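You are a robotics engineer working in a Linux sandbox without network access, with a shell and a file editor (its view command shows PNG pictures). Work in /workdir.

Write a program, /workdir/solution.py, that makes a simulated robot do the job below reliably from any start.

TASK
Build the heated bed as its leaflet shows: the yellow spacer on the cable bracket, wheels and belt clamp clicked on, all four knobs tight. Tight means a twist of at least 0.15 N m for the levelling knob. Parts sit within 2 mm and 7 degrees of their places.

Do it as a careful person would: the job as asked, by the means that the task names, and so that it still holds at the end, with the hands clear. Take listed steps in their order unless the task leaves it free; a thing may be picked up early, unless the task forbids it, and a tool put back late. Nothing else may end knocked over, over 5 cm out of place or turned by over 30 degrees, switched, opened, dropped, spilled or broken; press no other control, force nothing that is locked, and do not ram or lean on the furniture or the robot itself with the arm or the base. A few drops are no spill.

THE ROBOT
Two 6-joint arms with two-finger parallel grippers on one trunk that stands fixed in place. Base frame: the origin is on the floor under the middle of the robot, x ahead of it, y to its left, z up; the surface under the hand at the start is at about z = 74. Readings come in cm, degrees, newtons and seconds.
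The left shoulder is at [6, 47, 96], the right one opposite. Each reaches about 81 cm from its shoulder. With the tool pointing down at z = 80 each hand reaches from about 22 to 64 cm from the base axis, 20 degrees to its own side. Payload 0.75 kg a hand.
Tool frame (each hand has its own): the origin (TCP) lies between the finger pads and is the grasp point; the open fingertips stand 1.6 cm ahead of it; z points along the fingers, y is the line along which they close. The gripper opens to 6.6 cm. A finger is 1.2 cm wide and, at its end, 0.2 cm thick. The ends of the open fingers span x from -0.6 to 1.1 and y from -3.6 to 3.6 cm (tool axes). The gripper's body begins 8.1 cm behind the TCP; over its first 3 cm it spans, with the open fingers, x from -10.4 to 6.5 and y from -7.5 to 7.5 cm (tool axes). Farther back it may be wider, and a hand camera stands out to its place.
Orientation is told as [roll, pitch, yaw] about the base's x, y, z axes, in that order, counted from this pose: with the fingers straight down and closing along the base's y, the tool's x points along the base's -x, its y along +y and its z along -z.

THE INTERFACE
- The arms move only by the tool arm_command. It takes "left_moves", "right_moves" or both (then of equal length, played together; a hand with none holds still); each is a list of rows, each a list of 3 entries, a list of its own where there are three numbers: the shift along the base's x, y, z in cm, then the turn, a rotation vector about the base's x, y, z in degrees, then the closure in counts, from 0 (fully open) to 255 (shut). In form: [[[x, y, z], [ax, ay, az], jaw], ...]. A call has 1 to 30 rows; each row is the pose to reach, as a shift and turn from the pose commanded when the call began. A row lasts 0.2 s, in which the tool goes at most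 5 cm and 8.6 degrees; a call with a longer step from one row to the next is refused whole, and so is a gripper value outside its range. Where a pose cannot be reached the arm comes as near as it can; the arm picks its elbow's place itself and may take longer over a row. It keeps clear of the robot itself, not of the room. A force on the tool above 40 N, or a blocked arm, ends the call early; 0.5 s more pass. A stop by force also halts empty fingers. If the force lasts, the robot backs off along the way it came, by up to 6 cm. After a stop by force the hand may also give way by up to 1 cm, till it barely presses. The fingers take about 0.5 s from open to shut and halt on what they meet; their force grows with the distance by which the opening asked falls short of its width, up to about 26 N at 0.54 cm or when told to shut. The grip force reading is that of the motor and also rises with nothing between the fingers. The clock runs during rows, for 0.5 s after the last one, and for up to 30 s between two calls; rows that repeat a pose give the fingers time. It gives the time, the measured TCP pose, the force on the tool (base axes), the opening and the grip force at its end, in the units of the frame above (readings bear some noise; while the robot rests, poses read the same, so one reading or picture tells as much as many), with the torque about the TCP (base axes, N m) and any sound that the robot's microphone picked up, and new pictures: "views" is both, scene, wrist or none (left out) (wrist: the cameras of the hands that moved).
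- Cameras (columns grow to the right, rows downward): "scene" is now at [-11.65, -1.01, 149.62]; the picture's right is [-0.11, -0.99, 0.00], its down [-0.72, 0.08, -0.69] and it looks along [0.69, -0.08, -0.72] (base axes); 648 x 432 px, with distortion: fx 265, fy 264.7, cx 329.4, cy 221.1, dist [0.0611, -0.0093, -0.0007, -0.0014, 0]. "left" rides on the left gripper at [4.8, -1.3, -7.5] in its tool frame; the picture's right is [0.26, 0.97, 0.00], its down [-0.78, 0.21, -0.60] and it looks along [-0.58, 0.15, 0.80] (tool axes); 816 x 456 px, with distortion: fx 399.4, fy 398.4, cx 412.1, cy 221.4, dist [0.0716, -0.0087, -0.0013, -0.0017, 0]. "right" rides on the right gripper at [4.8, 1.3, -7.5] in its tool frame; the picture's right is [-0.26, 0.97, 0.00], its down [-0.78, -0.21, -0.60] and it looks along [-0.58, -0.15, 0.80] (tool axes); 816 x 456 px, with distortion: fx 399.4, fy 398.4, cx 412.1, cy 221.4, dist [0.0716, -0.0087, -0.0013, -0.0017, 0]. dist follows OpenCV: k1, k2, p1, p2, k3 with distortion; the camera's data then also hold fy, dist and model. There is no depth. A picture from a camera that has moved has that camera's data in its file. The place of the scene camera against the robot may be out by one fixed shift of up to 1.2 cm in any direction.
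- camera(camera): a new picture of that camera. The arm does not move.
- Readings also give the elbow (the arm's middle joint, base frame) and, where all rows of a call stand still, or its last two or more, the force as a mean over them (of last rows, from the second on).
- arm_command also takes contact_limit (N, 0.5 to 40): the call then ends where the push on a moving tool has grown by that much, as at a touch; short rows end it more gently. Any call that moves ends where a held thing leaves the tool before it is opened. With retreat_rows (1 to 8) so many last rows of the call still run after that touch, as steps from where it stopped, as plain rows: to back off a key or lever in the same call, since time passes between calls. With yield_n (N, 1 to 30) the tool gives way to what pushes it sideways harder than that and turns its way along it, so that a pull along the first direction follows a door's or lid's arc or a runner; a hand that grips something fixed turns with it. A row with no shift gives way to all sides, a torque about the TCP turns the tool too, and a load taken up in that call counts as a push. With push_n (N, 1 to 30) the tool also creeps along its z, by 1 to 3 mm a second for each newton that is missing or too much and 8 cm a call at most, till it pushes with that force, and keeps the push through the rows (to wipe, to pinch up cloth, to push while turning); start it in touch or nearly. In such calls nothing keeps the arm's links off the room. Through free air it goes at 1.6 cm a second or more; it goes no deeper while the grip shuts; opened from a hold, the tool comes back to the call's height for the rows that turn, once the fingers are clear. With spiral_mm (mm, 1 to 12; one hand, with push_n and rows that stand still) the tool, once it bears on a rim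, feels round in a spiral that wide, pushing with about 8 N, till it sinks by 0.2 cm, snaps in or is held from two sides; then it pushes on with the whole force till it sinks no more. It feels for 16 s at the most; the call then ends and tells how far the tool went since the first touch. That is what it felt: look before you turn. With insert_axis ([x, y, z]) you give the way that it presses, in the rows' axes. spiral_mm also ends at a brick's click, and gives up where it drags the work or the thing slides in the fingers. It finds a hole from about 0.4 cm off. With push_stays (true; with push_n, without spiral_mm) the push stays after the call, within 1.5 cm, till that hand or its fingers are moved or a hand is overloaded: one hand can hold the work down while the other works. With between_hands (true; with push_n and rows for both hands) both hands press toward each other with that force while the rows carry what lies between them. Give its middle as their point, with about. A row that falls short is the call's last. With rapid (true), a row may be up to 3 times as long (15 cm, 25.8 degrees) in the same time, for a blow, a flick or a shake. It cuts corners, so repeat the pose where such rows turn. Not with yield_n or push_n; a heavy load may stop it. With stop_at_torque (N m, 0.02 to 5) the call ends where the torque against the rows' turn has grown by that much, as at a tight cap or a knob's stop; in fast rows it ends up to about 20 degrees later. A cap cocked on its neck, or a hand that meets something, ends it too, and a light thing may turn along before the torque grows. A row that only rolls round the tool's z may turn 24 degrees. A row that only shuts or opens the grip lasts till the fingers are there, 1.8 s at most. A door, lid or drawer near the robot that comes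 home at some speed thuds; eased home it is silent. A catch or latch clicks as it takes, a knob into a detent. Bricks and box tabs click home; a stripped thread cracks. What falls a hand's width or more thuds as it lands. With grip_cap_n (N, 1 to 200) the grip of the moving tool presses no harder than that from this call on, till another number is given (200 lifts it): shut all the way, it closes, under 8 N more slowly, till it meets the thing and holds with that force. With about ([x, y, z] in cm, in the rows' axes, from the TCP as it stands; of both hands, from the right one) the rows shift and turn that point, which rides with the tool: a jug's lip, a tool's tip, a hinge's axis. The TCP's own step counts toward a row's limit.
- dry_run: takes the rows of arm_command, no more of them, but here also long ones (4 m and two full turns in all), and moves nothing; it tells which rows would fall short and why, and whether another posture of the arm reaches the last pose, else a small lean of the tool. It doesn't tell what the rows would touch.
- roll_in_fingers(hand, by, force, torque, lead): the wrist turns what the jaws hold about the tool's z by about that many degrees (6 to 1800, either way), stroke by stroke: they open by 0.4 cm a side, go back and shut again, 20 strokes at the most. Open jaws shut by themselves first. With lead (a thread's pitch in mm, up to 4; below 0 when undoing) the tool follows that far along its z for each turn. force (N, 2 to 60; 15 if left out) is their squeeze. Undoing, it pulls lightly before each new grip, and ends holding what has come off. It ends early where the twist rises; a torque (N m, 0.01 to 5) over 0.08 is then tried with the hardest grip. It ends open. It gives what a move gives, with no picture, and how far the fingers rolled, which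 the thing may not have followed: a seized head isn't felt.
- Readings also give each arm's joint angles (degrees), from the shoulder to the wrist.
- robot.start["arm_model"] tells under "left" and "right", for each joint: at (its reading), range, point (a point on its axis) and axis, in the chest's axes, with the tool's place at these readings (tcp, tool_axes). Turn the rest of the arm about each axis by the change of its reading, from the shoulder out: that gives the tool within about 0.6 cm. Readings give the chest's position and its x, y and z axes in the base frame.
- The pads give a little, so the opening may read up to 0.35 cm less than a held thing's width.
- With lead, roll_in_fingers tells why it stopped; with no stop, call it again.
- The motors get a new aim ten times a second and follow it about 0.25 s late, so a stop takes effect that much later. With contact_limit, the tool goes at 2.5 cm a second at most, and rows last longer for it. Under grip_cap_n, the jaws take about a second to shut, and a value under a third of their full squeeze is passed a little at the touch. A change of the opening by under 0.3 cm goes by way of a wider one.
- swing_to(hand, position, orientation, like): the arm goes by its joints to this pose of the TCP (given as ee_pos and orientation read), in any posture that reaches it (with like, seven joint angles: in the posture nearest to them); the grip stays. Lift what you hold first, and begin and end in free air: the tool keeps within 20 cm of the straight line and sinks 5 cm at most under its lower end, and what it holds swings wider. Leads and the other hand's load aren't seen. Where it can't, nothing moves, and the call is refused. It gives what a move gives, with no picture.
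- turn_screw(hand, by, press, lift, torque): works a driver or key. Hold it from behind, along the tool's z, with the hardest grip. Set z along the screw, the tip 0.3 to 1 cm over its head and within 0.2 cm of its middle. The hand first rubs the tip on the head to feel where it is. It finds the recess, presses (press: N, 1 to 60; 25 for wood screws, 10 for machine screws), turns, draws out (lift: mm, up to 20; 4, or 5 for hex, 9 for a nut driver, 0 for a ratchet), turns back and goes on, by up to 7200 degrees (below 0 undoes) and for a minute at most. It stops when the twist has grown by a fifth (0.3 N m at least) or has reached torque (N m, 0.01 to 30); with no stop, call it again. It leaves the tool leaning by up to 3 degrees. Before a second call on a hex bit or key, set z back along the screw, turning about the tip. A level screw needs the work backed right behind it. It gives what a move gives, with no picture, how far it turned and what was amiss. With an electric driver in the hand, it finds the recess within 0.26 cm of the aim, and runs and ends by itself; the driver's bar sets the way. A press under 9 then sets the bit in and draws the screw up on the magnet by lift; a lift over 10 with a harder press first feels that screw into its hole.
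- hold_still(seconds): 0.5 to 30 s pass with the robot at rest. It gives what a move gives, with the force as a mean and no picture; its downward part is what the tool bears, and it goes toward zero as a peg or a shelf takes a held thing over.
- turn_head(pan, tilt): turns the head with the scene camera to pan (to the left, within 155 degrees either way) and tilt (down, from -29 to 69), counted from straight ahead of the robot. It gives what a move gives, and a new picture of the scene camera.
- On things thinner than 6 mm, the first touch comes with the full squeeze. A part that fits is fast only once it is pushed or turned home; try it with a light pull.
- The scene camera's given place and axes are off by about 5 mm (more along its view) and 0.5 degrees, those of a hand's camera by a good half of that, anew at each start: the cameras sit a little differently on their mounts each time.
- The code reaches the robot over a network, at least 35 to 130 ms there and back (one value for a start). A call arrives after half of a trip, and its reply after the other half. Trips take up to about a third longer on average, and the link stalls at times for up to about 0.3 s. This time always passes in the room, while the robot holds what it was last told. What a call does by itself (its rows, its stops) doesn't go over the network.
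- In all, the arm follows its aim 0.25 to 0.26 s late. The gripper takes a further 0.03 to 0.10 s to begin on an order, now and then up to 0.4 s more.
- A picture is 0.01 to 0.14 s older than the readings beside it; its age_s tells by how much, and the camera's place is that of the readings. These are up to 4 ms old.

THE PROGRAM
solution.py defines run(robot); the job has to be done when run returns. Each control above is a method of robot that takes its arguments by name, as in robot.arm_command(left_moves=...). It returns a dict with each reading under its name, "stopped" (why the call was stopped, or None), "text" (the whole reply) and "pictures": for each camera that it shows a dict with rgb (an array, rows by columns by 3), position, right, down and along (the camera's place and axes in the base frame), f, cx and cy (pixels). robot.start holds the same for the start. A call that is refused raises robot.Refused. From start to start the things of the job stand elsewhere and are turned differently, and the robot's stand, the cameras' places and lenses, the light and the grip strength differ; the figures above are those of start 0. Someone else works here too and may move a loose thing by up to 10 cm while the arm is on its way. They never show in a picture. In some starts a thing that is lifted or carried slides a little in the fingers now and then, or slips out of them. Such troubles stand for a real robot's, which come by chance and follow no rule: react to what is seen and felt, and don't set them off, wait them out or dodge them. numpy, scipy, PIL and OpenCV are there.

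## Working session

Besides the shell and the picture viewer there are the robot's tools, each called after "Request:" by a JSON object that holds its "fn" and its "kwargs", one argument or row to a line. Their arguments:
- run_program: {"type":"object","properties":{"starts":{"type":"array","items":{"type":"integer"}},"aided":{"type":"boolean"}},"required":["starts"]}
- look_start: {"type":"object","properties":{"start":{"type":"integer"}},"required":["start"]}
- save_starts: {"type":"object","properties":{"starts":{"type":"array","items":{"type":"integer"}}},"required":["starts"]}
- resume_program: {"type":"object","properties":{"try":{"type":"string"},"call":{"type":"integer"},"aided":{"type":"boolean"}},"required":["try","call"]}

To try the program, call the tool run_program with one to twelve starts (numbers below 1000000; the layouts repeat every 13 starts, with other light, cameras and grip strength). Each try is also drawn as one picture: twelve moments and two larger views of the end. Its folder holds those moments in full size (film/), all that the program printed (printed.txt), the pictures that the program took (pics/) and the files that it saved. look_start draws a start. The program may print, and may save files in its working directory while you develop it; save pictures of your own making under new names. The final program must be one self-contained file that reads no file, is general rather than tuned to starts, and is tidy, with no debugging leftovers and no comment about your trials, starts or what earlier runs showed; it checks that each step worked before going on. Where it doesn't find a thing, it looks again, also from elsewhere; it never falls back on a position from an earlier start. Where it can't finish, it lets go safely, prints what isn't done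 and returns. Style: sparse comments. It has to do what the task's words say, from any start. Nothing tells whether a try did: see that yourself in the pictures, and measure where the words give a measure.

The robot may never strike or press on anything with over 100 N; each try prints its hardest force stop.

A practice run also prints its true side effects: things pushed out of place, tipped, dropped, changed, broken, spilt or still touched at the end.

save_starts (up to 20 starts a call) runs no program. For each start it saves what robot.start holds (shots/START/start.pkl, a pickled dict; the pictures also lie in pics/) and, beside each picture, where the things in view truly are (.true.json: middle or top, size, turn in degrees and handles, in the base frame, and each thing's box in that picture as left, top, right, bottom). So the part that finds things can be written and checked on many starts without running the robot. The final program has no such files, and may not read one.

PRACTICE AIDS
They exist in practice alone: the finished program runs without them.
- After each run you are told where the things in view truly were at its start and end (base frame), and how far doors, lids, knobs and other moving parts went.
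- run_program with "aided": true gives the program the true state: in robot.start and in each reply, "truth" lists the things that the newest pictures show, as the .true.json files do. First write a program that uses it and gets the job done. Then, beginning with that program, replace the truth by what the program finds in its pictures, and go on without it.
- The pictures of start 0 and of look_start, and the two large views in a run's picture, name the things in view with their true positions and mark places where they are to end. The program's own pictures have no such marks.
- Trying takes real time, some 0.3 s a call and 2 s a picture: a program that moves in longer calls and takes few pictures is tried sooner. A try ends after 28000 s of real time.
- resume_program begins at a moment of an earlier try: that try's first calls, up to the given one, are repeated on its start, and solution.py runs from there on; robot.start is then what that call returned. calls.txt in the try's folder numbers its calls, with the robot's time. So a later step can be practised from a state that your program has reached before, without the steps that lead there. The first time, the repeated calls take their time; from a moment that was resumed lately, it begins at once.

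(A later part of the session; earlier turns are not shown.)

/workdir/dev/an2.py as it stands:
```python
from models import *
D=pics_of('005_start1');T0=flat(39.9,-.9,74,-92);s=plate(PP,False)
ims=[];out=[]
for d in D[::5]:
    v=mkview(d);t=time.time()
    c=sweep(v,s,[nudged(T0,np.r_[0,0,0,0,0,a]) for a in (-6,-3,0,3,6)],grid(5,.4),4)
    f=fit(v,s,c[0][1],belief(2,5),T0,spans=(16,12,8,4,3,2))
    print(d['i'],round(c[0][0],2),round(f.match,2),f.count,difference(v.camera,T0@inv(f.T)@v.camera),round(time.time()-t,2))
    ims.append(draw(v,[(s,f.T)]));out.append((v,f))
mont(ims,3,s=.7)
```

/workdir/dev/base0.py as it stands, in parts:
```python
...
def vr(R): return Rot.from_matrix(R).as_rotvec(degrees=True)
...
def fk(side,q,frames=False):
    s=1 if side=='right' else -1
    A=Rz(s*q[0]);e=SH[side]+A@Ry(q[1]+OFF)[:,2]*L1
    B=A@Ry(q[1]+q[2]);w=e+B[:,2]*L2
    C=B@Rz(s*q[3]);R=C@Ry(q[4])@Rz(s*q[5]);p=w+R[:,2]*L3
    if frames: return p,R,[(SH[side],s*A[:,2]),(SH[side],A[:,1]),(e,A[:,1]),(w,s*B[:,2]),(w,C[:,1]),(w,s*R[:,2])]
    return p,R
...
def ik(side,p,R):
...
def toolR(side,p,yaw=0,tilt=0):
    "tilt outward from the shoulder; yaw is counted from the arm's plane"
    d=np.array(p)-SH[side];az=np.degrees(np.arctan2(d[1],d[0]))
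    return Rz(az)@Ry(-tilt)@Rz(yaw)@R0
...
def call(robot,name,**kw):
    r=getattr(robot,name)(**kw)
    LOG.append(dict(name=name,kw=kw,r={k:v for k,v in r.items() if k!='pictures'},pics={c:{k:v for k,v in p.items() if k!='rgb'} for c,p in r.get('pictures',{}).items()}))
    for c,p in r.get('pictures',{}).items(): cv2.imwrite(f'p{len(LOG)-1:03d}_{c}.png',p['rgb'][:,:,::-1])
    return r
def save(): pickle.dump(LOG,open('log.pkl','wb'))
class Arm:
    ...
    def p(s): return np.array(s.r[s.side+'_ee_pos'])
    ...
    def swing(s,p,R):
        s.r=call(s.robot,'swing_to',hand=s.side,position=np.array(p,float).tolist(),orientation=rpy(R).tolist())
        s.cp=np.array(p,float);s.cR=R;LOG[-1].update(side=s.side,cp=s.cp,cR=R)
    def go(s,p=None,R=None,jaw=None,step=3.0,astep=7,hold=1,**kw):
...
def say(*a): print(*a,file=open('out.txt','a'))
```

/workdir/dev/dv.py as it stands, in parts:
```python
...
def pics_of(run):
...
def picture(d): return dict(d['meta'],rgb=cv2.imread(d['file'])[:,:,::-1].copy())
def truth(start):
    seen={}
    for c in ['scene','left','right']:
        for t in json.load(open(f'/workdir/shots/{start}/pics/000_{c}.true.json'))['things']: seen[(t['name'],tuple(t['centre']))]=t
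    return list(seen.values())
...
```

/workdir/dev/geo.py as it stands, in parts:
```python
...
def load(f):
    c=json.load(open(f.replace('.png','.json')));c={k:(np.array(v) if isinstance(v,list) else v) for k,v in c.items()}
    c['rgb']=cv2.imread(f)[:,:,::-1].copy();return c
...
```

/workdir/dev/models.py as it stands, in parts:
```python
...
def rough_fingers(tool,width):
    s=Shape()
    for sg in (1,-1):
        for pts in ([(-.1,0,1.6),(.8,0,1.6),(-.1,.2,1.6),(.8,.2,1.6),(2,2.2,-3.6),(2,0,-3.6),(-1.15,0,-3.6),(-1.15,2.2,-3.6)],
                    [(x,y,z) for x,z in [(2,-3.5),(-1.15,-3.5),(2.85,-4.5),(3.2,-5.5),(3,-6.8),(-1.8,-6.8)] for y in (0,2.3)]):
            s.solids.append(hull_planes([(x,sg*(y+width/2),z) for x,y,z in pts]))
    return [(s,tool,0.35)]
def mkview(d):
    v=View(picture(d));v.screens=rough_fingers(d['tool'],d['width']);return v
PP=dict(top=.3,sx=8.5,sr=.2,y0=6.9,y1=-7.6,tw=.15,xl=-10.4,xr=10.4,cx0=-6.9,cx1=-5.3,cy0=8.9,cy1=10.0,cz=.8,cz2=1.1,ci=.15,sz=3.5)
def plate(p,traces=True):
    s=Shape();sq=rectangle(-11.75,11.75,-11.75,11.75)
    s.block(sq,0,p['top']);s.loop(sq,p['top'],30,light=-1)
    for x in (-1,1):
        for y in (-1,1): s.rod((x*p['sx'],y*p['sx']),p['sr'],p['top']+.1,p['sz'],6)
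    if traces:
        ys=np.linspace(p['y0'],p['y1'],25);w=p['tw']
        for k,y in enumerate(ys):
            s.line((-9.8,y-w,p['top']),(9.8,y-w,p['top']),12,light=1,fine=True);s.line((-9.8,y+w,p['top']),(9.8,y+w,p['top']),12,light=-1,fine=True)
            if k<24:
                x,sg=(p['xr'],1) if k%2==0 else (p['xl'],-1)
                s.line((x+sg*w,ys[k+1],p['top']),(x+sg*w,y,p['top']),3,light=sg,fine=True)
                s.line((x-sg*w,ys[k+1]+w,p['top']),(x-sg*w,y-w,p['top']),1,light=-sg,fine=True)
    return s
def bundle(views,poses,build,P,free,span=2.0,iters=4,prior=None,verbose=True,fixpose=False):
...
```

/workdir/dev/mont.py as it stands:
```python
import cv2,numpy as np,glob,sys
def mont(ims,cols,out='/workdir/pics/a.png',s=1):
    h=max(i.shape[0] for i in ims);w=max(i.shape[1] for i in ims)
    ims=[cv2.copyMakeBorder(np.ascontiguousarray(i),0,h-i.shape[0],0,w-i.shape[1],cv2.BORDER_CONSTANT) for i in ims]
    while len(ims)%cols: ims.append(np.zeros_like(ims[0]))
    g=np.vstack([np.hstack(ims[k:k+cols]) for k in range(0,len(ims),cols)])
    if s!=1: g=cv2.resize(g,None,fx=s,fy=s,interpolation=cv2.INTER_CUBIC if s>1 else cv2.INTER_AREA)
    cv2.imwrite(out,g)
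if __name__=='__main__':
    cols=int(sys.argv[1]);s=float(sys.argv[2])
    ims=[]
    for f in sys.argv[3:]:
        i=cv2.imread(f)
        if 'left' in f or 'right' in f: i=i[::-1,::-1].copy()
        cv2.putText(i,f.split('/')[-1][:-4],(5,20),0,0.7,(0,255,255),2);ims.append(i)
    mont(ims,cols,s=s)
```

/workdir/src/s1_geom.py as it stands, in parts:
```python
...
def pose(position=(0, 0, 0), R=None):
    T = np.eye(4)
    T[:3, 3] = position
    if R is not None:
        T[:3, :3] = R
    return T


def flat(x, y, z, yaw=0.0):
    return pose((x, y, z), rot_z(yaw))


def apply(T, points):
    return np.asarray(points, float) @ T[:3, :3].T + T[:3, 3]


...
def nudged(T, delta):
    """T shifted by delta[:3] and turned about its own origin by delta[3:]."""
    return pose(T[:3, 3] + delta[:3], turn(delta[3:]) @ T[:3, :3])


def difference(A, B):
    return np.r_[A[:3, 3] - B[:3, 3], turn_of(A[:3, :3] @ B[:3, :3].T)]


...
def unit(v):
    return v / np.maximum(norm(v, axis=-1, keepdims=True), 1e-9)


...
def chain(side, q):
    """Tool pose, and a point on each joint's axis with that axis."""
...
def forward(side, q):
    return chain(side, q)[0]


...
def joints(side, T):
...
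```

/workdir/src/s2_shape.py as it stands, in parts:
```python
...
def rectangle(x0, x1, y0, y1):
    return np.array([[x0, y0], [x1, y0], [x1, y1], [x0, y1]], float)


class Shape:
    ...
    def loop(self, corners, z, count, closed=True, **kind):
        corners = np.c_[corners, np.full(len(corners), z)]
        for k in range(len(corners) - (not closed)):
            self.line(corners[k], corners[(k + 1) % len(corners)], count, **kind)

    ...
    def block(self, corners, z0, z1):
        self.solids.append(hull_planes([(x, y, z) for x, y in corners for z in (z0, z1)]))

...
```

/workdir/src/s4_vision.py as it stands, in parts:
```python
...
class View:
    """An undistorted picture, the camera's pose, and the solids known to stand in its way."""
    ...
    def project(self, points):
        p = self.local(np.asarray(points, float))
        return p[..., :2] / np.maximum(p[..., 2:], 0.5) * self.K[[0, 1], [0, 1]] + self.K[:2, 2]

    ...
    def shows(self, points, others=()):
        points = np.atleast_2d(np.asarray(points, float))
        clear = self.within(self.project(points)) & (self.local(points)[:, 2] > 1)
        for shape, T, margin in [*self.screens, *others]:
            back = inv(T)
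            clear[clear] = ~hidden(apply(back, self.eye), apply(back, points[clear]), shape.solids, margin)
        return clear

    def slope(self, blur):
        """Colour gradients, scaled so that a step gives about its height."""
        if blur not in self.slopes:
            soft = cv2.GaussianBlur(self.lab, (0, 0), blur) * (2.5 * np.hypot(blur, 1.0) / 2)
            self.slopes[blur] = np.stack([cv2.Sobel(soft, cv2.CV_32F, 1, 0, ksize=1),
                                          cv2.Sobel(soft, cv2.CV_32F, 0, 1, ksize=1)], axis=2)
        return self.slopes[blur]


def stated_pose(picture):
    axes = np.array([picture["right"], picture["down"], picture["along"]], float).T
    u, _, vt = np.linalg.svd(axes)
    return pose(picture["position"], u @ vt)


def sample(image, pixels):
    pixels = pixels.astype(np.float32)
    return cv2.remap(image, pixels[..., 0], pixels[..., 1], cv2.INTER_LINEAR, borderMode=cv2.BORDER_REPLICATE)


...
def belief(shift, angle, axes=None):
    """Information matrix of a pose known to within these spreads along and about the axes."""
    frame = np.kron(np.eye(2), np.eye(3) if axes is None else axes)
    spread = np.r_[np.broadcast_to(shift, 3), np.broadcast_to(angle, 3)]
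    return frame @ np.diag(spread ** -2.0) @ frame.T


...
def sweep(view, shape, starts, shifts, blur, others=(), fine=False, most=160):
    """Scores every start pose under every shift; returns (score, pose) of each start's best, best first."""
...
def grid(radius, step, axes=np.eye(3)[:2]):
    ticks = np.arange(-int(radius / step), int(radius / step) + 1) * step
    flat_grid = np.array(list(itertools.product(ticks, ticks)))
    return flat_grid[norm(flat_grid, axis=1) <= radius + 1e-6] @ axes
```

View /workdir/pics/a.png

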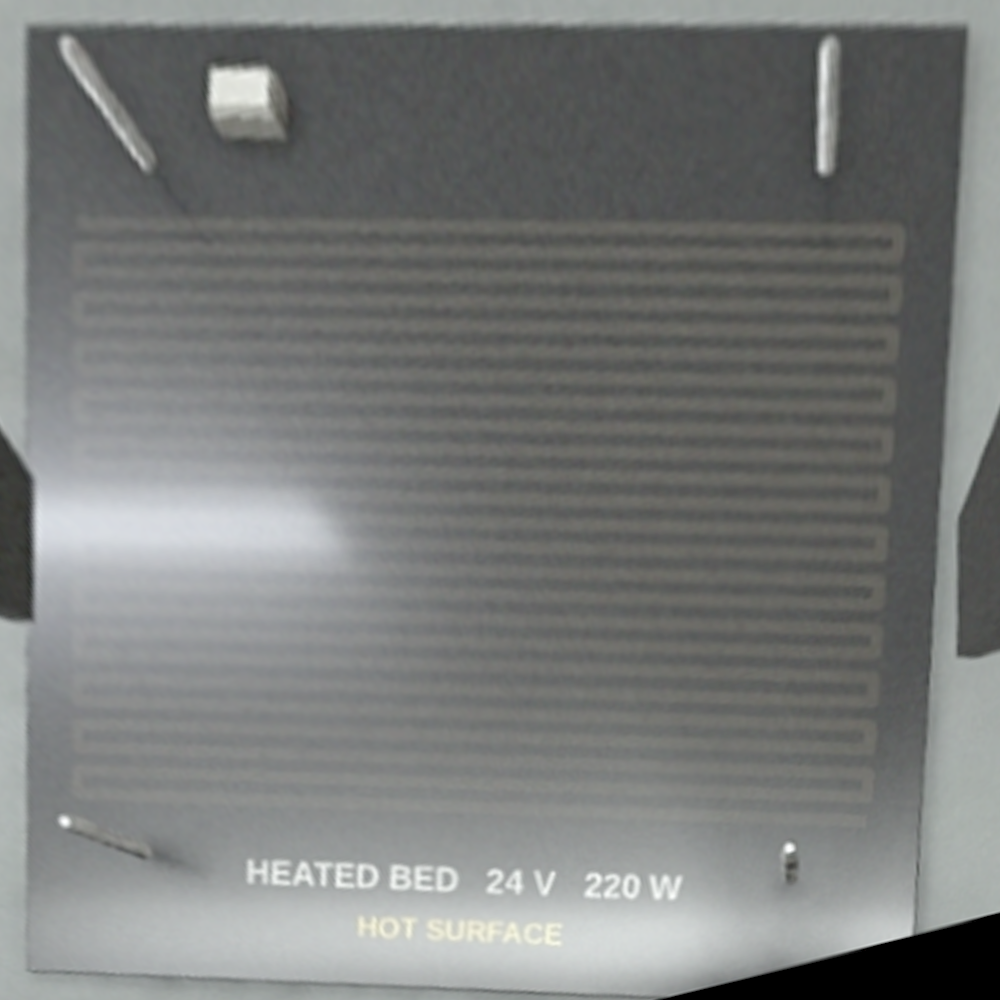

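```bash
cd /workdir; sed -i 's|\* (2.5 \* np.hypot(blur, 1.0) / 2)|* float(1.25 * np.hypot(blur, 1.0))|' src/s4_vision.py; cd dev; python3 an2.py
```

```text
3 0.53 0.83 105 [ 0.029  0.663  0.304 -1.279  1.588  3.268] 0.13
8 0.53 0.89 67 [ 0.102  0.646  0.567 -1.775  2.887  0.102] 0.09
13 0.51 0.89 67 [ 0.325  0.712  0.594 -1.447  2.634  1.543] 0.1
18 0.6 0.88 90 [-0.08   0.523  0.612 -1.785  2.974  1.469] 0.11
23 0.42 0.84 99 [ 0.159  0.368  0.717 -1.134  3.969  0.764] 0.12
28 0.57 0.97 61 [ 0.422  0.911  0.654 -1.795  2.382  1.346] 0.09
36 0.43 0.76 65 [ 0.65  -0.52   0.239 -0.486  2.093 -1.119] 0.1
41 0.61 0.88 48 [-0.229 -0.556 -0.33   0.077  0.407 -1.214] 0.09
46 0.43 0.83 92 [ 0.366 -0.36  -0.111 -0.503  1.399 -1.563] 0.12
51 0.47 0.81 119 [ 0.375 -0.535 -0.193 -0.022  1.534 -1.487] 0.13
56 0.52 0.9 85 [ 0.663 -0.412 -0.246 -0.484  1.076 -2.023] 0.11
61 0.36 0.72 93 [ 0.146 -0.629 -0.313  0.59   1.43  -1.726] 0.12
```

```bash
cd /workdir/dev; cat > an2.py <<'EOF'
from models import *
s=plate(PP,False);acc=0;cnt=0;res={}
g=(np.arange(1000)-499.5)/40;X,Y=np.meshgrid(g,-g);G=np.c_[X.ravel(),Y.ravel(),np.full(X.size,.3)]
for st in (0,1,5,9):
    t=[t for t in truth(st) if 'plate' in t['name']][0];T0=flat(*t['centre'][:2],74,t['yaw'])
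    for d in pics_of(f'005_start{st}'):
        v=mkview(d)
        c=sweep(v,s,[nudged(T0,np.r_[0,0,0,0,0,a]) for a in (-6,-3,0,3,6)],grid(5,.4),4)
        f=fit(v,s,c[0][1],belief(2,5),T0,spans=(16,12,8,4,3,2));res[st,d['i']]=f.T
        if f.match>.8 and f.count>85 and st in(1,5):
            P=apply(f.T,G);m=v.shows(P[:]) .reshape(1000,1000) if False else cv2.resize(v.shows(P.reshape(1000,1000,3)[5::10,5::10].reshape(-1,3)).reshape(100,100).astype(np.uint8),(1000,1000),interpolation=0)
            L=sample(v.lab[:,:,0],v.project(P).reshape(1000,1000,2));L=np.clip(L-cv2.GaussianBlur(L,(0,0),12),-6,6)
            acc=acc+L*m;cnt=cnt+m
pickle.dump(res,open('plate0.pkl','wb'))
A=acc/np.maximum(cnt,1);cv2.imwrite('../pics/a.png',cv2.resize(np.clip(128+A*30,0,255).astype(np.uint8),None,fx=.8,fy=.8,interpolation=cv2.INTER_AREA))
pr=cv2.GaussianBlur(A[:,200:800].mean(1)[:,None],(0,0),2).ravel();pk=[i for i in range(200,830) if pr[i]==pr[i-8:i+9].max()];print(-g[pk])
pr=A[250:780].mean(0);print(g[60:120][pr[60:120].argmax()],g[880:940][pr[880:940].argmax()])
EOF
python3 an2.py
```

```text
[ 7.088  6.513  5.912  5.312  4.737  4.162  3.562  2.987  2.388  1.788  1.212  0.613  0.037 -0.537 -1.137 -1.738 -2.337 -2.913 -3.487 -4.088 -4.662 -5.263 -5.862 -6.438 -7.062
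 -7.787]
-10.3625 10.3375
```

View /workdir/pics/a.png

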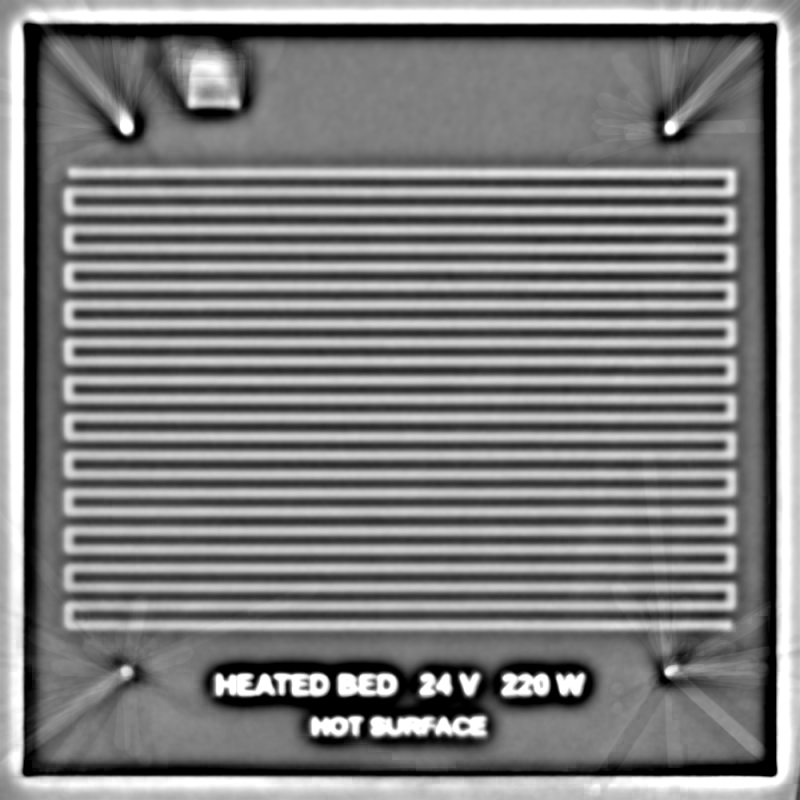

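```bash
cd /workdir/dev; python3 - <<'EOF'
s=open('models.py').read()
s=s.replace("y0=6.9,y1=-7.6,tw=.15,xl=-10.4,xr=10.4,cx0=-6.9,cx1=-5.3,cy0=8.9,cy1=10.0,cz=.8,cz2=1.1,ci=.15,sz=3.5","y0=7.05,y1=-7.05,tw=.14,xl=-10.34,xr=10.34,cx0=-6.6,cx1=-5.0,cy0=9.1,cy1=10.2,cz=.85,cz2=1.1,ci=.15,sz=3.5,half=11.75")
s=s.replace("sq=rectangle(-11.75,11.75,-11.75,11.75)","h=p['half'];sq=rectangle(-h,h,-h,h)")
s=s.replace("    if traces:\n","""    if traces:
        c=rectangle(p['cx0'],p['cx1'],p['cy0'],p['cy1']);i=p['ci'];s.box(c,p['top'],p['cz'],4,fine=True)
        c2=rectangle(p['cx0']+i,p['cx1']-i,p['cy0']+i,p['cy1']-i);s.block(c2,p['cz'],p['cz2']);s.loop(c2,p['cz2'],4,fine=True)
""")
open('models.py','w').write(s)
EOF
cat > an3.py <<'EOF'
from models import *
res=pickle.load(open('plate0.pkl','rb'));s=plate(PP);V=[];Ts=[]
for st in (0,1,5,9):
    for d in pics_of(f'005_start{st}')[::4]:
        v=mkview(d);f=fit(v,s,res[st,d['i']],belief(2,5),spans=(3,2,2))
        if f.match>.45: v.rgb=None;V.append(v);Ts.append(f.T)
print(len(V))
P,Ts=bundle(V,Ts,plate,PP,'sx sr y0 y1 tw xl xr cx0 cx1 cy0 cy1 cz cz2 ci'.split(),iters=5)
s=plate(P);out={}
for st in (0,1,5,9):
    for d in pics_of(f'005_start{st}'):
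        v=mkview(d);f=fit(v,s,res[st,d['i']],belief(2,5),spans=(3,2,2,1.5));out[st,d['i']]=(f.T,f.match,f.count,f.information)
pickle.dump(out,open('plate1.pkl','wb'));print(np.percentile([o[1] for o in out.values()],[0,5,25,50,75,100]))
EOF
python3 an3.py
cat > an4.py <<'EOF'
from models import *
out=pickle.load(open('plate1.pkl','rb'))
MOUNT={sd:pose([4.82,1.28*sd,-7.46],stated_pose(dict(position=[0,0,0],right=[-.256*sd,.9667,0],down=[-.7757,-.2054*sd,-.5968],along=[-.577,-.1528*sd,.8023]))[:3,:3]) for sd in (1,-1)}
def loads(side,q):
    T,pts,ax=chain(side,q);m=np.zeros((6,3))
    for k,x in enumerate([pts[2],pts[3],T[:3,3]]): m[:,k]=(ax*np.cross(x-pts,-UP)).sum(1)*(np.arange(6)<(2,3,6)[k])
    return m
def data(st):
    t=[t for t in truth(st) if 'plate' in t['name']][0];T0=flat(*t['centre'][:2],74,t['yaw']);O=[]
    for d in pics_of(f'005_start{st}'):
        T,m,n,I=out[st,d['i']]
        if m<.45: continue
        cam=stated_pose(d['meta']);sd=d['side'];q=joints(sd,d['tool']);e=d['e'];u=q-joints(sd,pose(e['cp'],e['cR']))
        cov=inv(I+belief(2,5))+np.diag([.02**2]*3+[.05**2]*3)
        B=np.kron(np.eye(2),cam[:3,:3].T)
        O.append(dict(sd=sd,q=q,rel=inv(cam)@T,W=np.linalg.cholesky(inv(B@cov@B.T)).T,G=loads(sd,q),u=u,d=d,mnt=inv(d['tool'])@cam))
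    return T0,O
if __name__=='__main__':
  for st in (0,1,5,9):
    T0,O=data(st)
    for sd in (-1,1):
        o=[x for x in O if x['sd']==sd]
        print(st,sd,len(o),'mount std',np.std([difference(x['mnt'],MOUNT[sd]) for x in o],0),np.mean([difference(x['mnt'],MOUNT[sd]) for x in o],0))
        for mode in (0,1):
            def res(x,raw=False):
                r=[]
                for a in o:
                    q=a['q']+x[:6]
                    if mode: q=q+np.r_[0,x[15]*a['G'][1,1]/50,x[16]*a['G'][2,1]/30,x[17]*a['G'][3,2]/20,x[18]*a['G'][4,2]/20,0]
                    cam=forward(sd,q)@nudged(MOUNT[sd],x[6:12]);Tp=nudged(T0,np.r_[x[12:14],0,0,0,x[14]])
                    e=difference(inv(cam)@Tp,a['rel']);r.append(np.kron(np.eye(2),cam[:3,:3])@e if raw else a['W']@e)
                return np.array(r) if raw else np.r_[np.ravel(r),x[:6]/3,x[6:9]/.3,x[9:12]/.3,x[12:14]/.03,x[14]/.3,x[15:]/2]
            s=least_squares(res,np.zeros(19),loss='soft_l1');e=res(s.x,True)
            print('   ',mode,'off',s.x[:6].round(2),'mnt',s.x[6:12].round(2),'g',s.x[15:].round(2),'rms',(1.48*np.median(np.abs(e),0)).round(2))
EOF
python3 an4.py
```

```text
51
{'sx': (8.497, 0.001), 'sr': (0.191, 0.001), 'y0': (7.084, 0.001), 'y1': (-7.042, 0.001), 'tw': (0.15, 0.0), 'xl': (-10.352, 0.002), 'xr': (10.346, 0.001), 'cx0': (-6.626, 0.003), 'cx1': (-5.012, 0.002), 'cy0': (9.139, 0.003), 'cy1': (10.117, 0.005), 'cz': (0.916, 0.005), 'cz2': (1.115, 0.004), 'ci': (0.063, 0.003)} rms,match [0.248 0.746]
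[0.109 0.209 0.573 0.679 0.777 0.889]
0 -1 26 mount std [0.063 0.066 0.024 0.044 0.047 0.031] [ 0.034  0.027 -0.018 -0.009  0.012 -0.047]
    0 off [ 0.93  0.17 -0.3  -0.54 -1.52 -3.76] mnt [-0.17 -0.04  0.58 -0.48  0.04  0.03] g [0. 0. 0. 0.] rms [0.01 0.02 0.01 0.05 0.08 0.03]
    1 off [ 0.9   0.07 -0.2  -0.55 -1.54 -3.76] mnt [-0.17 -0.04  0.56 -0.48  0.03  0.03] g [ 0.08 -0.02  0.12 -0.07] rms [0.02 0.02 0.02 0.06 0.08 0.04]
0 1 29 mount std [0.015 0.018 0.016 0.04  0.036 0.032] [ 0.008 -0.018  0.042 -0.014 -0.024 -0.054]
    0 off [-0.78 -0.23  0.46  2.3  -0.98  4.07] mnt [ 0.25  0.06 -0.37  0.04 -0.28  0.02] g [0. 0. 0. 0.] rms [0.02 0.03 0.03 0.1  0.2  0.05]
    1 off [-0.84 -0.35  0.4   2.29 -1.03  4.03] mnt [ 0.28  0.05 -0.41  0.03 -0.33  0.02] g [ 0.04  0.31 -0.13 -0.1 ] rms [0.02 0.02 0.03 0.08 0.22 0.05]
1 -1 28 mount std [0.046 0.051 0.021 0.059 0.051 0.032] [ 0.028 -0.023 -0.013 -0.008 -0.031  0.023]
    0 off [ 1.47  0.32 -0.44 -3.89 -0.06  1.23] mnt [-0.06 -0.13  0.5  -0.25 -0.09 -0.  ] g [0. 0. 0. 0.] rms [0.02 0.01 0.02 0.05 0.09 0.04]
    1 off [ 1.49  0.42 -0.55 -3.88 -0.    1.23] mnt [-0.06 -0.13  0.54 -0.26 -0.09  0.  ] g [-0.08 -0.    0.11  0.09] rms [0.01 0.01 0.02 0.06 0.09 0.04]
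1 1 25 mount std [0.017 0.016 0.015 0.047 0.044 0.037] [-0.006 -0.008  0.036  0.028 -0.023  0.017]
    0 off [ 0.76  0.01  0.24 -1.04 -1.47 -0.84] mnt [ 0.08  0.21 -0.16  0.08 -0.18 -0.02] g [0. 0. 0. 0.] rms [0.04 0.03 0.03 0.07 0.24 0.04]
    1 off [ 0.75 -0.38  0.65 -1.05 -1.43 -0.81] mnt [ 0.07  0.2  -0.12  0.07 -0.18 -0.02] g [ 0.28 -0.32  0.2  -0.07] rms [0.05 0.02 0.03 0.07 0.25 0.03]
5 -1 15 mount std [0.068 0.061 0.02  0.068 0.07  0.037] [-0.007 -0.014 -0.015 -0.008  0.012 -0.025]
    0 off [-1.52 -0.02  0.27  0.03  3.35  1.46] mnt [-0.14  0.23  0.39 -0.28  0.06 -0.03] g [0. 0. 0. 0.] rms [0.03 0.02 0.03 0.16 0.11 0.06]
    1 off [-1.51  0.03  0.32  0.01  3.29  1.45] mnt [-0.14  0.23  0.32 -0.27  0.04 -0.03] g [ 0.01 -0.02 -0.14 -0.19] rms [0.04 0.03 0.03 0.12 0.1  0.07]
5 1 30 mount std [0.018 0.015 0.016 0.066 0.058 0.028] [-0.006 -0.002  0.04  -0.001 -0.03  -0.033]
    0 off [ 0.42 -0.12 -0.03 -0.75 -0.31  1.96] mnt [-0.21 -0.22  0.03 -0.21  0.26  0.03] g [0. 0. 0. 0.] rms [0.02 0.02 0.06 0.31 0.31 0.05]
    1 off [ 0.42  0.01 -0.24 -0.74 -0.34  1.97] mnt [-0.21 -0.22  0.04 -0.22  0.25  0.03] g [-0.16  0.25  0.14  0.04] rms [0.03 0.03 0.06 0.27 0.33 0.05]
9 -1 28 mount std [0.06  0.053 0.019 0.05  0.048 0.031] [ 0.024 -0.046 -0.018  0.027 -0.003 -0.056]
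    0 off [ 0.29  0.07 -0.24  0.38 -0.88 -5.73] mnt [ 0.61 -0.41 -0.45  0.1  -0.38  0.04] g [0. 0. 0. 0.] rms [0.01 0.02 0.03 0.06 0.08 0.05]
    1 off [ 0.27 -0.12 -0.08  0.38 -0.89 -5.74] mnt [ 0.61 -0.41 -0.43  0.1  -0.38  0.04] g [ 0.11 -0.08  0.13  0.02] rms [0.01 0.02 0.03 0.06 0.08 0.05]
9 1 27 mount std [0.017 0.019 0.015 0.05  0.041 0.031] [ 0.    -0.004  0.047  0.018  0.043 -0.052]
    0 off [-1.23 -0.08 -0.01  3.38  0.03 -2.38] mnt [ 0.1   0.04 -0.06 -0.25  0.05 -0.02] g [0. 0. 0. 0.] rms [0.03 0.02 0.02 0.07 0.1  0.04]
    1 off [-1.26 -0.29  0.2   3.37  0.03 -2.38] mnt [ 0.1   0.03 -0.06 -0.25  0.05 -0.02] g [ 0.14 -0.1  -0.12 -0.06] rms [0.02 0.02 0.02 0.06 0.12 0.04]
```

```bash
cd /workdir
cat > dev/e3.py <<'EOF'
def run(robot):
    A=Arm(robot,'right');S='right'
    A.swing([40,-15,95],toolR(S,[40,-15,95]))
    def send(qs):
        rows=[]
        for q in qs:
            p,R=fk(S,q);rows.append([(p-A.cp).tolist(),vr(R@A.cR.T).tolist(),0])
        A.r=call(robot,'arm_command',right_moves=rows);A.cp,A.cR=p,R
    for p in ([46.5,-8.5,85],[30,-10,85]):
        p=np.array(p,float);R=toolR(S,p);qt=ik(S,p,R);up=ik(S,p+[0,0,1.5],R)-qt
        for mode in 'ABCDEF':
            A.go(p+[1,1,4],R);c=np.array([0,-.4,-.6,0,.3,0]);o=[]
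            via=up+np.sign(up)*np.array([0,1.3,1.0,0,.6,0])
            if mode!='A': via=via+np.array([1.2,0,0,1.5,0,1.5])
            for it in range(7):
                q=qt+c
                if mode in 'AB': send([q+via*.5,q+via,q+via,q,q])
                if mode=='C': send([q+via*.5,q+via,q+via]+[q+via*k for k in (.66,.33,0,0)])
                if mode=='D': send([q+via*.5,q+via,q+via]+[q+via*k for k in np.linspace(1,0,9)[1:]])
                if mode=='E':
                    amp=np.array([.8,2,1.6,1.0,1.2,1.2])*[1,1,-1,1,1,1]
                    send([q+amp*k*(-1)**i for i,k in enumerate(np.linspace(1,0,12))])
                if mode=='F':
                    amp=np.array([.6,1.6,1.3,.8,.9,.9])*[1,1,-1,1,1,1]
                    send([q+amp*k*(-1)**(i//2) for i,k in enumerate(np.linspace(1,0,20))])
                e=ik(S,A.p,A.R)-qt;c-=e*(1 if it==0 else .7);o.append(np.r_[(A.p-p)*10])
            o=np.array(o);say(p,mode,'lat',np.hypot(o[:,0],o[:,1]).round(1),'z',o[:,2].round(1),'c',c.round(2))
    save()
EOF
cat dev/base0.py dev/e3.py > solution.py
```

```text
(no output)
```

Request:
{"fn": "run_program", "kwargs": {
  "starts": [1,5]
}}

```text
start 1: the program ran to its end; ended at 240 s after 97 calls; force stops 0; side effects: none; picture: runs/007_start1/film.png
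truly, at the start (base frame, cm): heated bed plate middle [39.9, -0.9, 75.8], turned -92.0 degrees; cable bracket middle [59.4, 18.6, 74.7], turned -22.0 degrees; short bed spacer middle [62.6, -17.3, 74.7], turned -178.0 degrees; tall bed spacer middle [60.8, -12.6, 74.9], turned 35.0 degrees; tall bed spacer middle [49.2, -20.9, 74.9], turned -75.0 degrees; tall bed spacer middle [49.9, -28.2, 74.9], turned 167.0 degrees; bed carriage middle [41.4, 27.9, 76.4], turned 77.0 degrees; rail wheel middle [23.7, -4.6, 74.5], turned -8.0 degrees; rail wheel middle [41.2, -29.0, 74.5], turned 65.0 degrees; rail wheel middle [63.5, -23.9, 74.5], turned -21.0 degrees; rail wheel middle [45.6, -34.4, 74.5], turned 99.0 degrees; belt clamp middle [37.6, -22.2, 74.7], turned -159.0 degrees; levelling knob middle [23.8, -19.3, 74.7], turned -105.0 degrees; levelling knob middle [25.8, -28.9, 74.7], turned -66.0 degrees; levelling knob middle [34.4, -34.0, 74.7], turned -98.0 degrees; levelling knob middle [57.0, -25.6, 74.7], turned -58.0 degrees
truly, at the end (base frame, cm): heated bed plate middle [39.9, -0.9, 75.8], turned -92.0 degrees; cable bracket middle [59.4, 18.6, 74.7], turned -22.0 degrees; tall bed spacer middle [60.8, -12.6, 74.9], turned 35.0 degrees; tall bed spacer middle [49.2, -20.9, 74.9], turned -75.0 degrees; tall bed spacer middle [49.9, -28.2, 74.9], turned 167.0 degrees; bed carriage middle [41.4, 27.9, 76.4], turned 77.0 degrees; rail wheel middle [23.7, -4.6, 74.5], turned -8.0 degrees; rail wheel middle [41.2, -29.0, 74.5], turned 65.0 degrees; rail wheel middle [45.6, -34.4, 74.5], turned 99.0 degrees; belt clamp middle [37.6, -22.2, 74.7], turned -159.0 degrees; levelling knob middle [23.8, -19.3, 74.7], turned -105.0 degrees; levelling knob middle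 [25.8, -28.9, 74.7], turned -66.0 degrees; levelling knob middle [34.4, -34.0, 74.7], turned -98.0 degrees; carriage rest middle [35.8, 21.2, 74.9], turned -88.0 degrees; heated bed leaflet middle [75.5, 10.5, 87.3], turned -86.0 degrees

start 5: the program ran to its end; ended at 239 s after 97 calls; force stops 0; side effects: none; picture: runs/007_start5/film.png
truly, at the start (base frame, cm): heated bed plate middle [38.3, 0.8, 75.8], turned -171.0 degrees; cable bracket middle [62.0, 22.4, 74.7], turned 107.0 degrees; short bed spacer middle [61.7, -14.5, 74.7], turned -88.0 degrees; tall bed spacer middle [62.2, -11.0, 74.9], turned -180.0 degrees; tall bed spacer middle [33.6, -16.7, 74.9], turned 140.0 degrees; tall bed spacer middle [52.4, -31.6, 74.9], turned -112.0 degrees; bed carriage middle [43.8, 29.8, 76.7], turned 115.0 degrees; rail wheel middle [61.9, 6.3, 74.5], turned 65.0 degrees; rail wheel middle [42.3, -33.7, 74.5], turned 127.0 degrees; rail wheel middle [45.4, -17.2, 74.5], turned 143.0 degrees; rail wheel middle [46.6, -23.9, 74.5], turned 13.0 degrees; belt clamp middle [37.0, -38.7, 74.7], turned 48.0 degrees; levelling knob middle [56.9, -4.9, 74.7], turned -121.0 degrees; levelling knob middle [29.6, -33.0, 74.7], turned -118.0 degrees; levelling knob middle [55.9, -20.0, 74.7], turned -70.0 degrees; levelling knob middle [35.0, -21.8, 74.7], turned 179.0 degrees
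truly, at the end (base frame, cm): heated bed plate middle [38.3, 0.8, 75.8], turned -171.0 degrees; cable bracket middle [62.0, 22.4, 74.7], turned 107.0 degrees; short bed spacer middle [61.7, -14.5, 74.7], turned -88.0 degrees; tall bed spacer middle [62.2, -11.0, 74.9], turned -180.0 degrees; tall bed spacer middle [33.6, -16.7, 74.9], turned 140.0 degrees; bed carriage middle [43.8, 29.8, 76.7], turned 115.0 degrees; rail wheel middle [61.9, 6.3, 74.5], turned 65.0 degrees; rail wheel middle [42.3, -33.7, 74.5], turned 127.0 degrees; rail wheel middle [45.4, -17.2, 74.5], turned 143.0 degrees; rail wheel middle [46.6, -23.9, 74.5], turned 13.0 degrees; belt clamp middle [37.0, -38.7, 74.7], turned 48.0 degrees; levelling knob middle [56.9, -4.9, 74.7], turned -121.0 degrees; levelling knob middle [29.6, -33.0, 74.7], turned -118.0 degrees; levelling knob middle [55.9, -20.0, 74.7], turned -70.0 degrees; levelling knob middle [35.0, -21.8, 74.7], turned 179.0 degrees; carriage rest middle [40.3, 21.9, 74.9], turned -116.0 degrees
```

```bash
cd /workdir/runs; cat 007*/out.txt
```

```text
[46.5 -8.5 85. ] A lat [0.8 1.7 0.2 1.2 0.4 0.4 1.3] z [ 0.6  0.2  1.7  0.6 -2.3 -0.7  0.9] c [ 0.08 -0.33 -0.55 -0.07  0.02 -0.16]
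[46.5 -8.5 85. ] B lat [2.9 3.3 1.4 0.3 0.5 1.7 1.7] z [ 1.6 -0.8  0.6 -0.6  1.7 -2.8 -1.7] c [-0.15 -0.59 -0.43 -0.17 -0.07 -0.51]
[46.5 -8.5 85. ] C lat [2.6 0.8 0.4 1.5 0.8 0.4 0.6] z [ 2.  -0.6 -1.7 -0.1  1.5 -0.7 -0.3] c [-0.12 -0.41 -0.46 -0.16  0.17 -0.12]
[46.5 -8.5 85. ] D lat [2.8 0.6 0.8 0.9 0.4 1.3 0.6] z [ 0.5  1.2  0.5 -1.9  1.4 -0.1 -2.2] c [-0.17 -0.62 -0.23 -0.16  0.09 -0.16]
[46.5 -8.5 85. ] E lat [1.9 2.3 1.  2.4 1.2 0.4 1.1] z [-11.6  -0.7   4.6   1.7  -1.8  -3.   -0.2] c [-0.1  -1.69 -0.33  0.03 -0.26  0.02]
[46.5 -8.5 85. ] F lat [2.9 0.9 2.  1.5 0.9 0.6 0.6] z [-11.8   4.2  -2.7   3.7  -1.8  -0.2   2.4] c [ 0.08 -1.38 -0.27  0.1  -0.43  0.04]
[ 30. -10.  85.] A lat [1.8 0.4 0.9 0.6 0.5 1.2 0.9] z [ 3.2 -1.6 -0.4 -0.2  0.1  0.3  1.3] c [ 0.08 -0.44  0.09 -0.   -0.12 -0.12]
[ 30. -10.  85.] B lat [2.8 2.  3.1 2.3 1.2 1.2 2.4] z [ 3.   0.3 -1.   0.9  0.3 -2.8 -0.1] c [-0.21 -0.39 -0.32 -0.16  0.21 -0.42]
[ 30. -10.  85.] C lat [3.6 1.5 1.1 1.1 0.2 1.4 1.6] z [ 3.   0.9  0.5 -0.6  0.9 -1.3 -0.8] c [-0.16 -0.37 -0.05 -0.11 -0.15 -0.18]
[ 30. -10.  85.] D lat [3.6 0.9 0.2 0.5 0.8 0.5 0.8] z [ 3.6 -1.5  0.8  0.3  0.6  0.   0.1] c [-0.26 -0.25 -0.01 -0.15 -0.1  -0.18]
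[ 30. -10.  85.] E lat [1.4 1.1 0.3 0.6 0.3 1.  1.1] z [-3.5 -2.3  1.9  0.3 -1.1 -0.5  1.4] c [-0.05 -1.06 -0.29  0.03 -0.06  0.01]
[ 30. -10.  85.] F lat [1.  1.1 0.8 0.9 0.7 0.2 0.7] z [-3.  -1.1 -1.   0.5  0.5  0.8 -0.4] c [-0.02 -1.08 -0.22 -0.12 -0.05  0.02]
[46.5 -8.5 85. ] A lat [1.8 1.5 1.1 0.9 1.9 1.6 0.4] z [ 1.1 -1.5  0.4 -0.3 -2.3  3.1  0.6] c [ 0.32 -0.51 -0.18  0.03  0.03  0.21]
[46.5 -8.5 85. ] B lat [2.  1.7 0.4 0.7 0.7 0.7 1.1] z [ 0.4  0.7 -0.8  0.  -0.3  1.9 -1.2] c [-0.2  -0.55 -0.19 -0.25 -0.05 -0.2 ]
[46.5 -8.5 85. ] C lat [3.5 0.4 0.5 0.4 0.4 0.6 0.4] z [ 0.9 -1.4  0.8  0.1  0.5  0.3 -0.1] c [-0.37 -0.57 -0.08 -0.1  -0.08 -0.3 ]
[46.5 -8.5 85. ] D lat [3.6 0.5 0.6 1.  1.1 0.6 0.3] z [-0.1  0.9 -0.5  1.9 -0.9  0.5 -1.2] c [-0.4  -0.67 -0.01 -0.1  -0.16 -0.44]
[46.5 -8.5 85. ] E lat [3.8 0.9 1.  0.8 1.1 1.1 1.4] z [-11.9   1.    1.6   0.6   0.   -2.4   2.4] c [-0.07 -1.58 -0.24  0.14 -0.12 -0.12]
[46.5 -8.5 85. ] F lat [1.7 1.6 1.1 0.6 1.3 1.  1.6] z [-9.8  1.7 -0.9 -0.1 -2.1  2.4 -1.7] c [ 0.03 -1.56 -0.41 -0.03 -0.01  0.03]
[ 30. -10.  85.] A lat [3.1 0.3 0.4 0.4 0.7 0.7 0.9] z [ 2.4 -0.3  0.1  0.  -0.3  0.2 -0.2] c [ 0.14 -0.41 -0.13  0.03  0.13 -0.09]
[ 30. -10.  85.] B lat [4.2 1.5 1.3 0.8 1.7 0.8 1.1] z [ 2.8 -0.5  0.7 -0.6 -1.   0.8 -0.2] c [-0.32 -0.44 -0.04 -0.07 -0.02 -0.42]
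[ 30. -10.  85.] C lat [3.9 0.6 0.8 0.9 0.4 1.1 0.9] z [ 2.5  0.4  0.5 -0.7 -0.3 -0.3  0.6] c [-0.39 -0.29 -0.2  -0.16  0.09 -0.55]
[ 30. -10.  85.] D lat [2.9 0.3 1.7 0.6 0.3 0.4 0.6] z [ 2.2 -1.1  1.1  0.5 -0.6  0.   0.2] c [-0.41 -0.39 -0.11 -0.12  0.07 -0.26]
[ 30. -10.  85.] E lat [2.4 1.  0.5 1.4 0.3 0.5 0.4] z [-5.2 -0.4  0.7 -0.1 -0.7  0.2  1. ] c [-0.09 -1.   -0.62  0.03 -0.01 -0.06]
[ 30. -10.  85.] F lat [1.6 0.9 0.3 0.5 0.4 0.8 1.3] z [-4.4 -0.3 -0.6 -0.5  0.9  0.4 -0.2] c [ 0.01 -1.02 -0.56  0.04 -0.12 -0.1 ]
```

```bash
cd /workdir
cd dev; cat > calib_store.py <<'EOF'
from an4 import *
C={}
for st in (0,1,5,9):
    T0,O=data(st)
    def res(x):
        r=[];Tp=nudged(T0,np.r_[x[24:26],0,0,0,x[26]])
        for a in O:
            k=0 if a['sd']<0 else 12
            cam=forward(a['sd'],a['q']+x[k:k+6])@nudged(MOUNT[a['sd']],x[k+6:k+12]);r.append(a['W']@difference(inv(cam)@Tp,a['rel']))
        return np.r_[np.ravel(r),x[:24]/np.tile([3]*6+[.4]*3+[.4]*3,2)]
    x=least_squares(res,np.zeros(27),loss='soft_l1').x;print(st,x.round(2))
    C[st]={-1:(x[:6],nudged(MOUNT[-1],x[6:12])),1:(x[12:18],nudged(MOUNT[1],x[18:24])),'plate':nudged(T0,np.r_[x[24:26],0,0,0,x[26]])}
pickle.dump(C,open('calib.pkl','wb'))
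EOF
python3 calib_store.py; cat >> models.py <<'EOF'
def cview(d,st):
    off,mnt=pickle.load(open('/workdir/dev/calib.pkl','rb'))[st][d['side']];tool=forward(d['side'],joints(d['side'],d['tool'])+off)
    return View(picture(d),tool@mnt,rough_fingers(tool,d['width']))
def vtri(vs,uvs,metas):
    A=0;b=0
    for v,uv,m in zip(vs,uvs,metas):
        n=cv2.undistortPoints(np.array(uv,float).reshape(-1,1,2),v.K,m['dist']).ravel();d=unit(v.camera[:3,:3]@np.r_[n,1]);M=np.eye(3)-np.outer(d,d);A=A+M;b=b+M@v.eye
    return np.linalg.solve(A,b)
EOF
cat > an5.py <<'EOF'
from models import *
D={d['i']:d for d in pics_of('004_start0')};V={i:cview(D[i],0) for i in range(2,13)}
fl=lambda x,y:(815-x%816,455-y%456)
def T(o): return vtri([V[i] for i in o],[fl(*p) for p in o.values()],[D[i]['meta'] for i in o])
H=np.array([T({2:(483,188),3:(1333,134),4:(603,485),7:(1112,1091)}),T({2:(303,217),3:(1087,180),7:(1046,1313)}),T({2:(293,413),3:(1089,444),7:(1329,1343)}),T({2:(527,388),3:(1389,429),7:(1320,1105),6:(587,1046)})])
c=H.mean(0);y=unit(H[0]+H[1]-H[2]-H[3]);x=unit(H[0]+H[3]-H[1]-H[2]);z=unit(np.cross(x,y));y=np.cross(z,x);F=pose(c,np.c_[x,y,z]);print(F)
L=lambda p:apply(inv(F),p).round(2)
print('holes',L(H))
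print('studtop',L(T({4:(468,607),5:(1280,634),6:(288,1108)})),L(T({4:(294,638),5:(1136,651),6:(238,1267)})),L(T({4:(300,884),5:(1115,821),6:(499,1291)})),L(T({4:(509,871),5:(1334,795),6:(495,1117)})))
print('pins',L(T({4:(391,710),5:(1215,704),6:(352,1194)})),L(T({4:(397,774),5:(1219,749),6:(412,1198)})))
print('corners',L(T({3:(1267,190),4:(486,583)})),L(T({3:(1285,226),4:(522,640),5:(1323,673),6:(327,1099)})),L(T({3:(1299,329),4:(555,826),6:(470,1106)})),L(T({3:(1144,344),4:(275,848),5:(1080,829),7:(1242,1268)})),L(T({3:(1291,375),5:(1375,877),6:(528,1128)})))
# top view of the bracket
ims=[]
for i in (8,10,2):
  for z in (74.3,75.4):
    g=(np.arange(400)-199.5)/50;X,Y=np.meshgrid(g,-g);P=apply(flat(53.1,14.9,0,-87),np.c_[X.ravel(),Y.ravel(),np.full(X.size,z)])
    im=(255*sample(V[i].rgb,V[i].project(P).reshape(400,400,2))[:,:,::-1]**.7).astype(np.uint8)
    im[::50,::3]=255;im[::3,::50]=255;ims.append(im)
mont(ims[:4],4)
pickle.dump(F,open('carr0.pkl','wb'))
EOF
python3 an5.py
```

```text
0 [ 0.32  0.17 -0.3  -0.55 -1.51 -3.86 -0.17 -0.03  0.57 -0.49  0.04  0.05 -1.3  -0.25  0.47  2.28 -0.94  3.9   0.26  0.04 -0.35  0.03 -0.27  0.04  0.49 -0.02  0.12]
1 [ 1.24  0.39 -0.53 -3.88 -0.05  1.4  -0.07 -0.15  0.48 -0.23 -0.08 -0.01  0.65  0.18 -0.   -1.03 -1.49 -0.65  0.04  0.25 -0.18  0.1  -0.13 -0.03  0.2   0.18  0.12]
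5 [-0.9  -0.13  0.45  0.03  3.33  1.28 -0.12  0.24  0.39 -0.29  0.04 -0.04  1.16 -0.12 -0.03 -0.75 -0.31  1.87 -0.21 -0.23  0.03 -0.22  0.26  0.04 -0.61  0.44  0.28]
9 [-0.01  0.06 -0.24  0.39 -0.85 -5.84  0.63 -0.4  -0.43  0.09 -0.39  0.07 -1.57 -0.11  0.02  3.37  0.03 -2.45  0.1   0.02 -0.06 -0.25  0.06 -0.03  0.29 -0.06 -0.23]
[[-0.093  0.995  0.028 45.557]
 [-0.989 -0.095  0.113 32.487]
 [ 0.115 -0.017  0.993 75.557]
 [ 0.     0.     0.     1.   ]]
holes [[ 8.52  8.5   0.01]
 [-8.51  8.5  -0.01]
 [-8.52 -8.5   0.01]
 [ 8.51 -8.5  -0.01]]
studtop [3.09 4.03 1.56] [-3.13  4.01  1.67] [-3.13 -4.01  1.66] [ 3.08 -4.03  1.67]
pins [-0.03  1.09  0.73] [-0.03 -1.12  0.69]
corners [ 3.96  5.72 -0.32] [ 4.82  3.14 -0.15] [ 4.74 -3.17  0.02] [-4.81 -3.16  0.05] [ 3.89 -5.61 -0.14]
```

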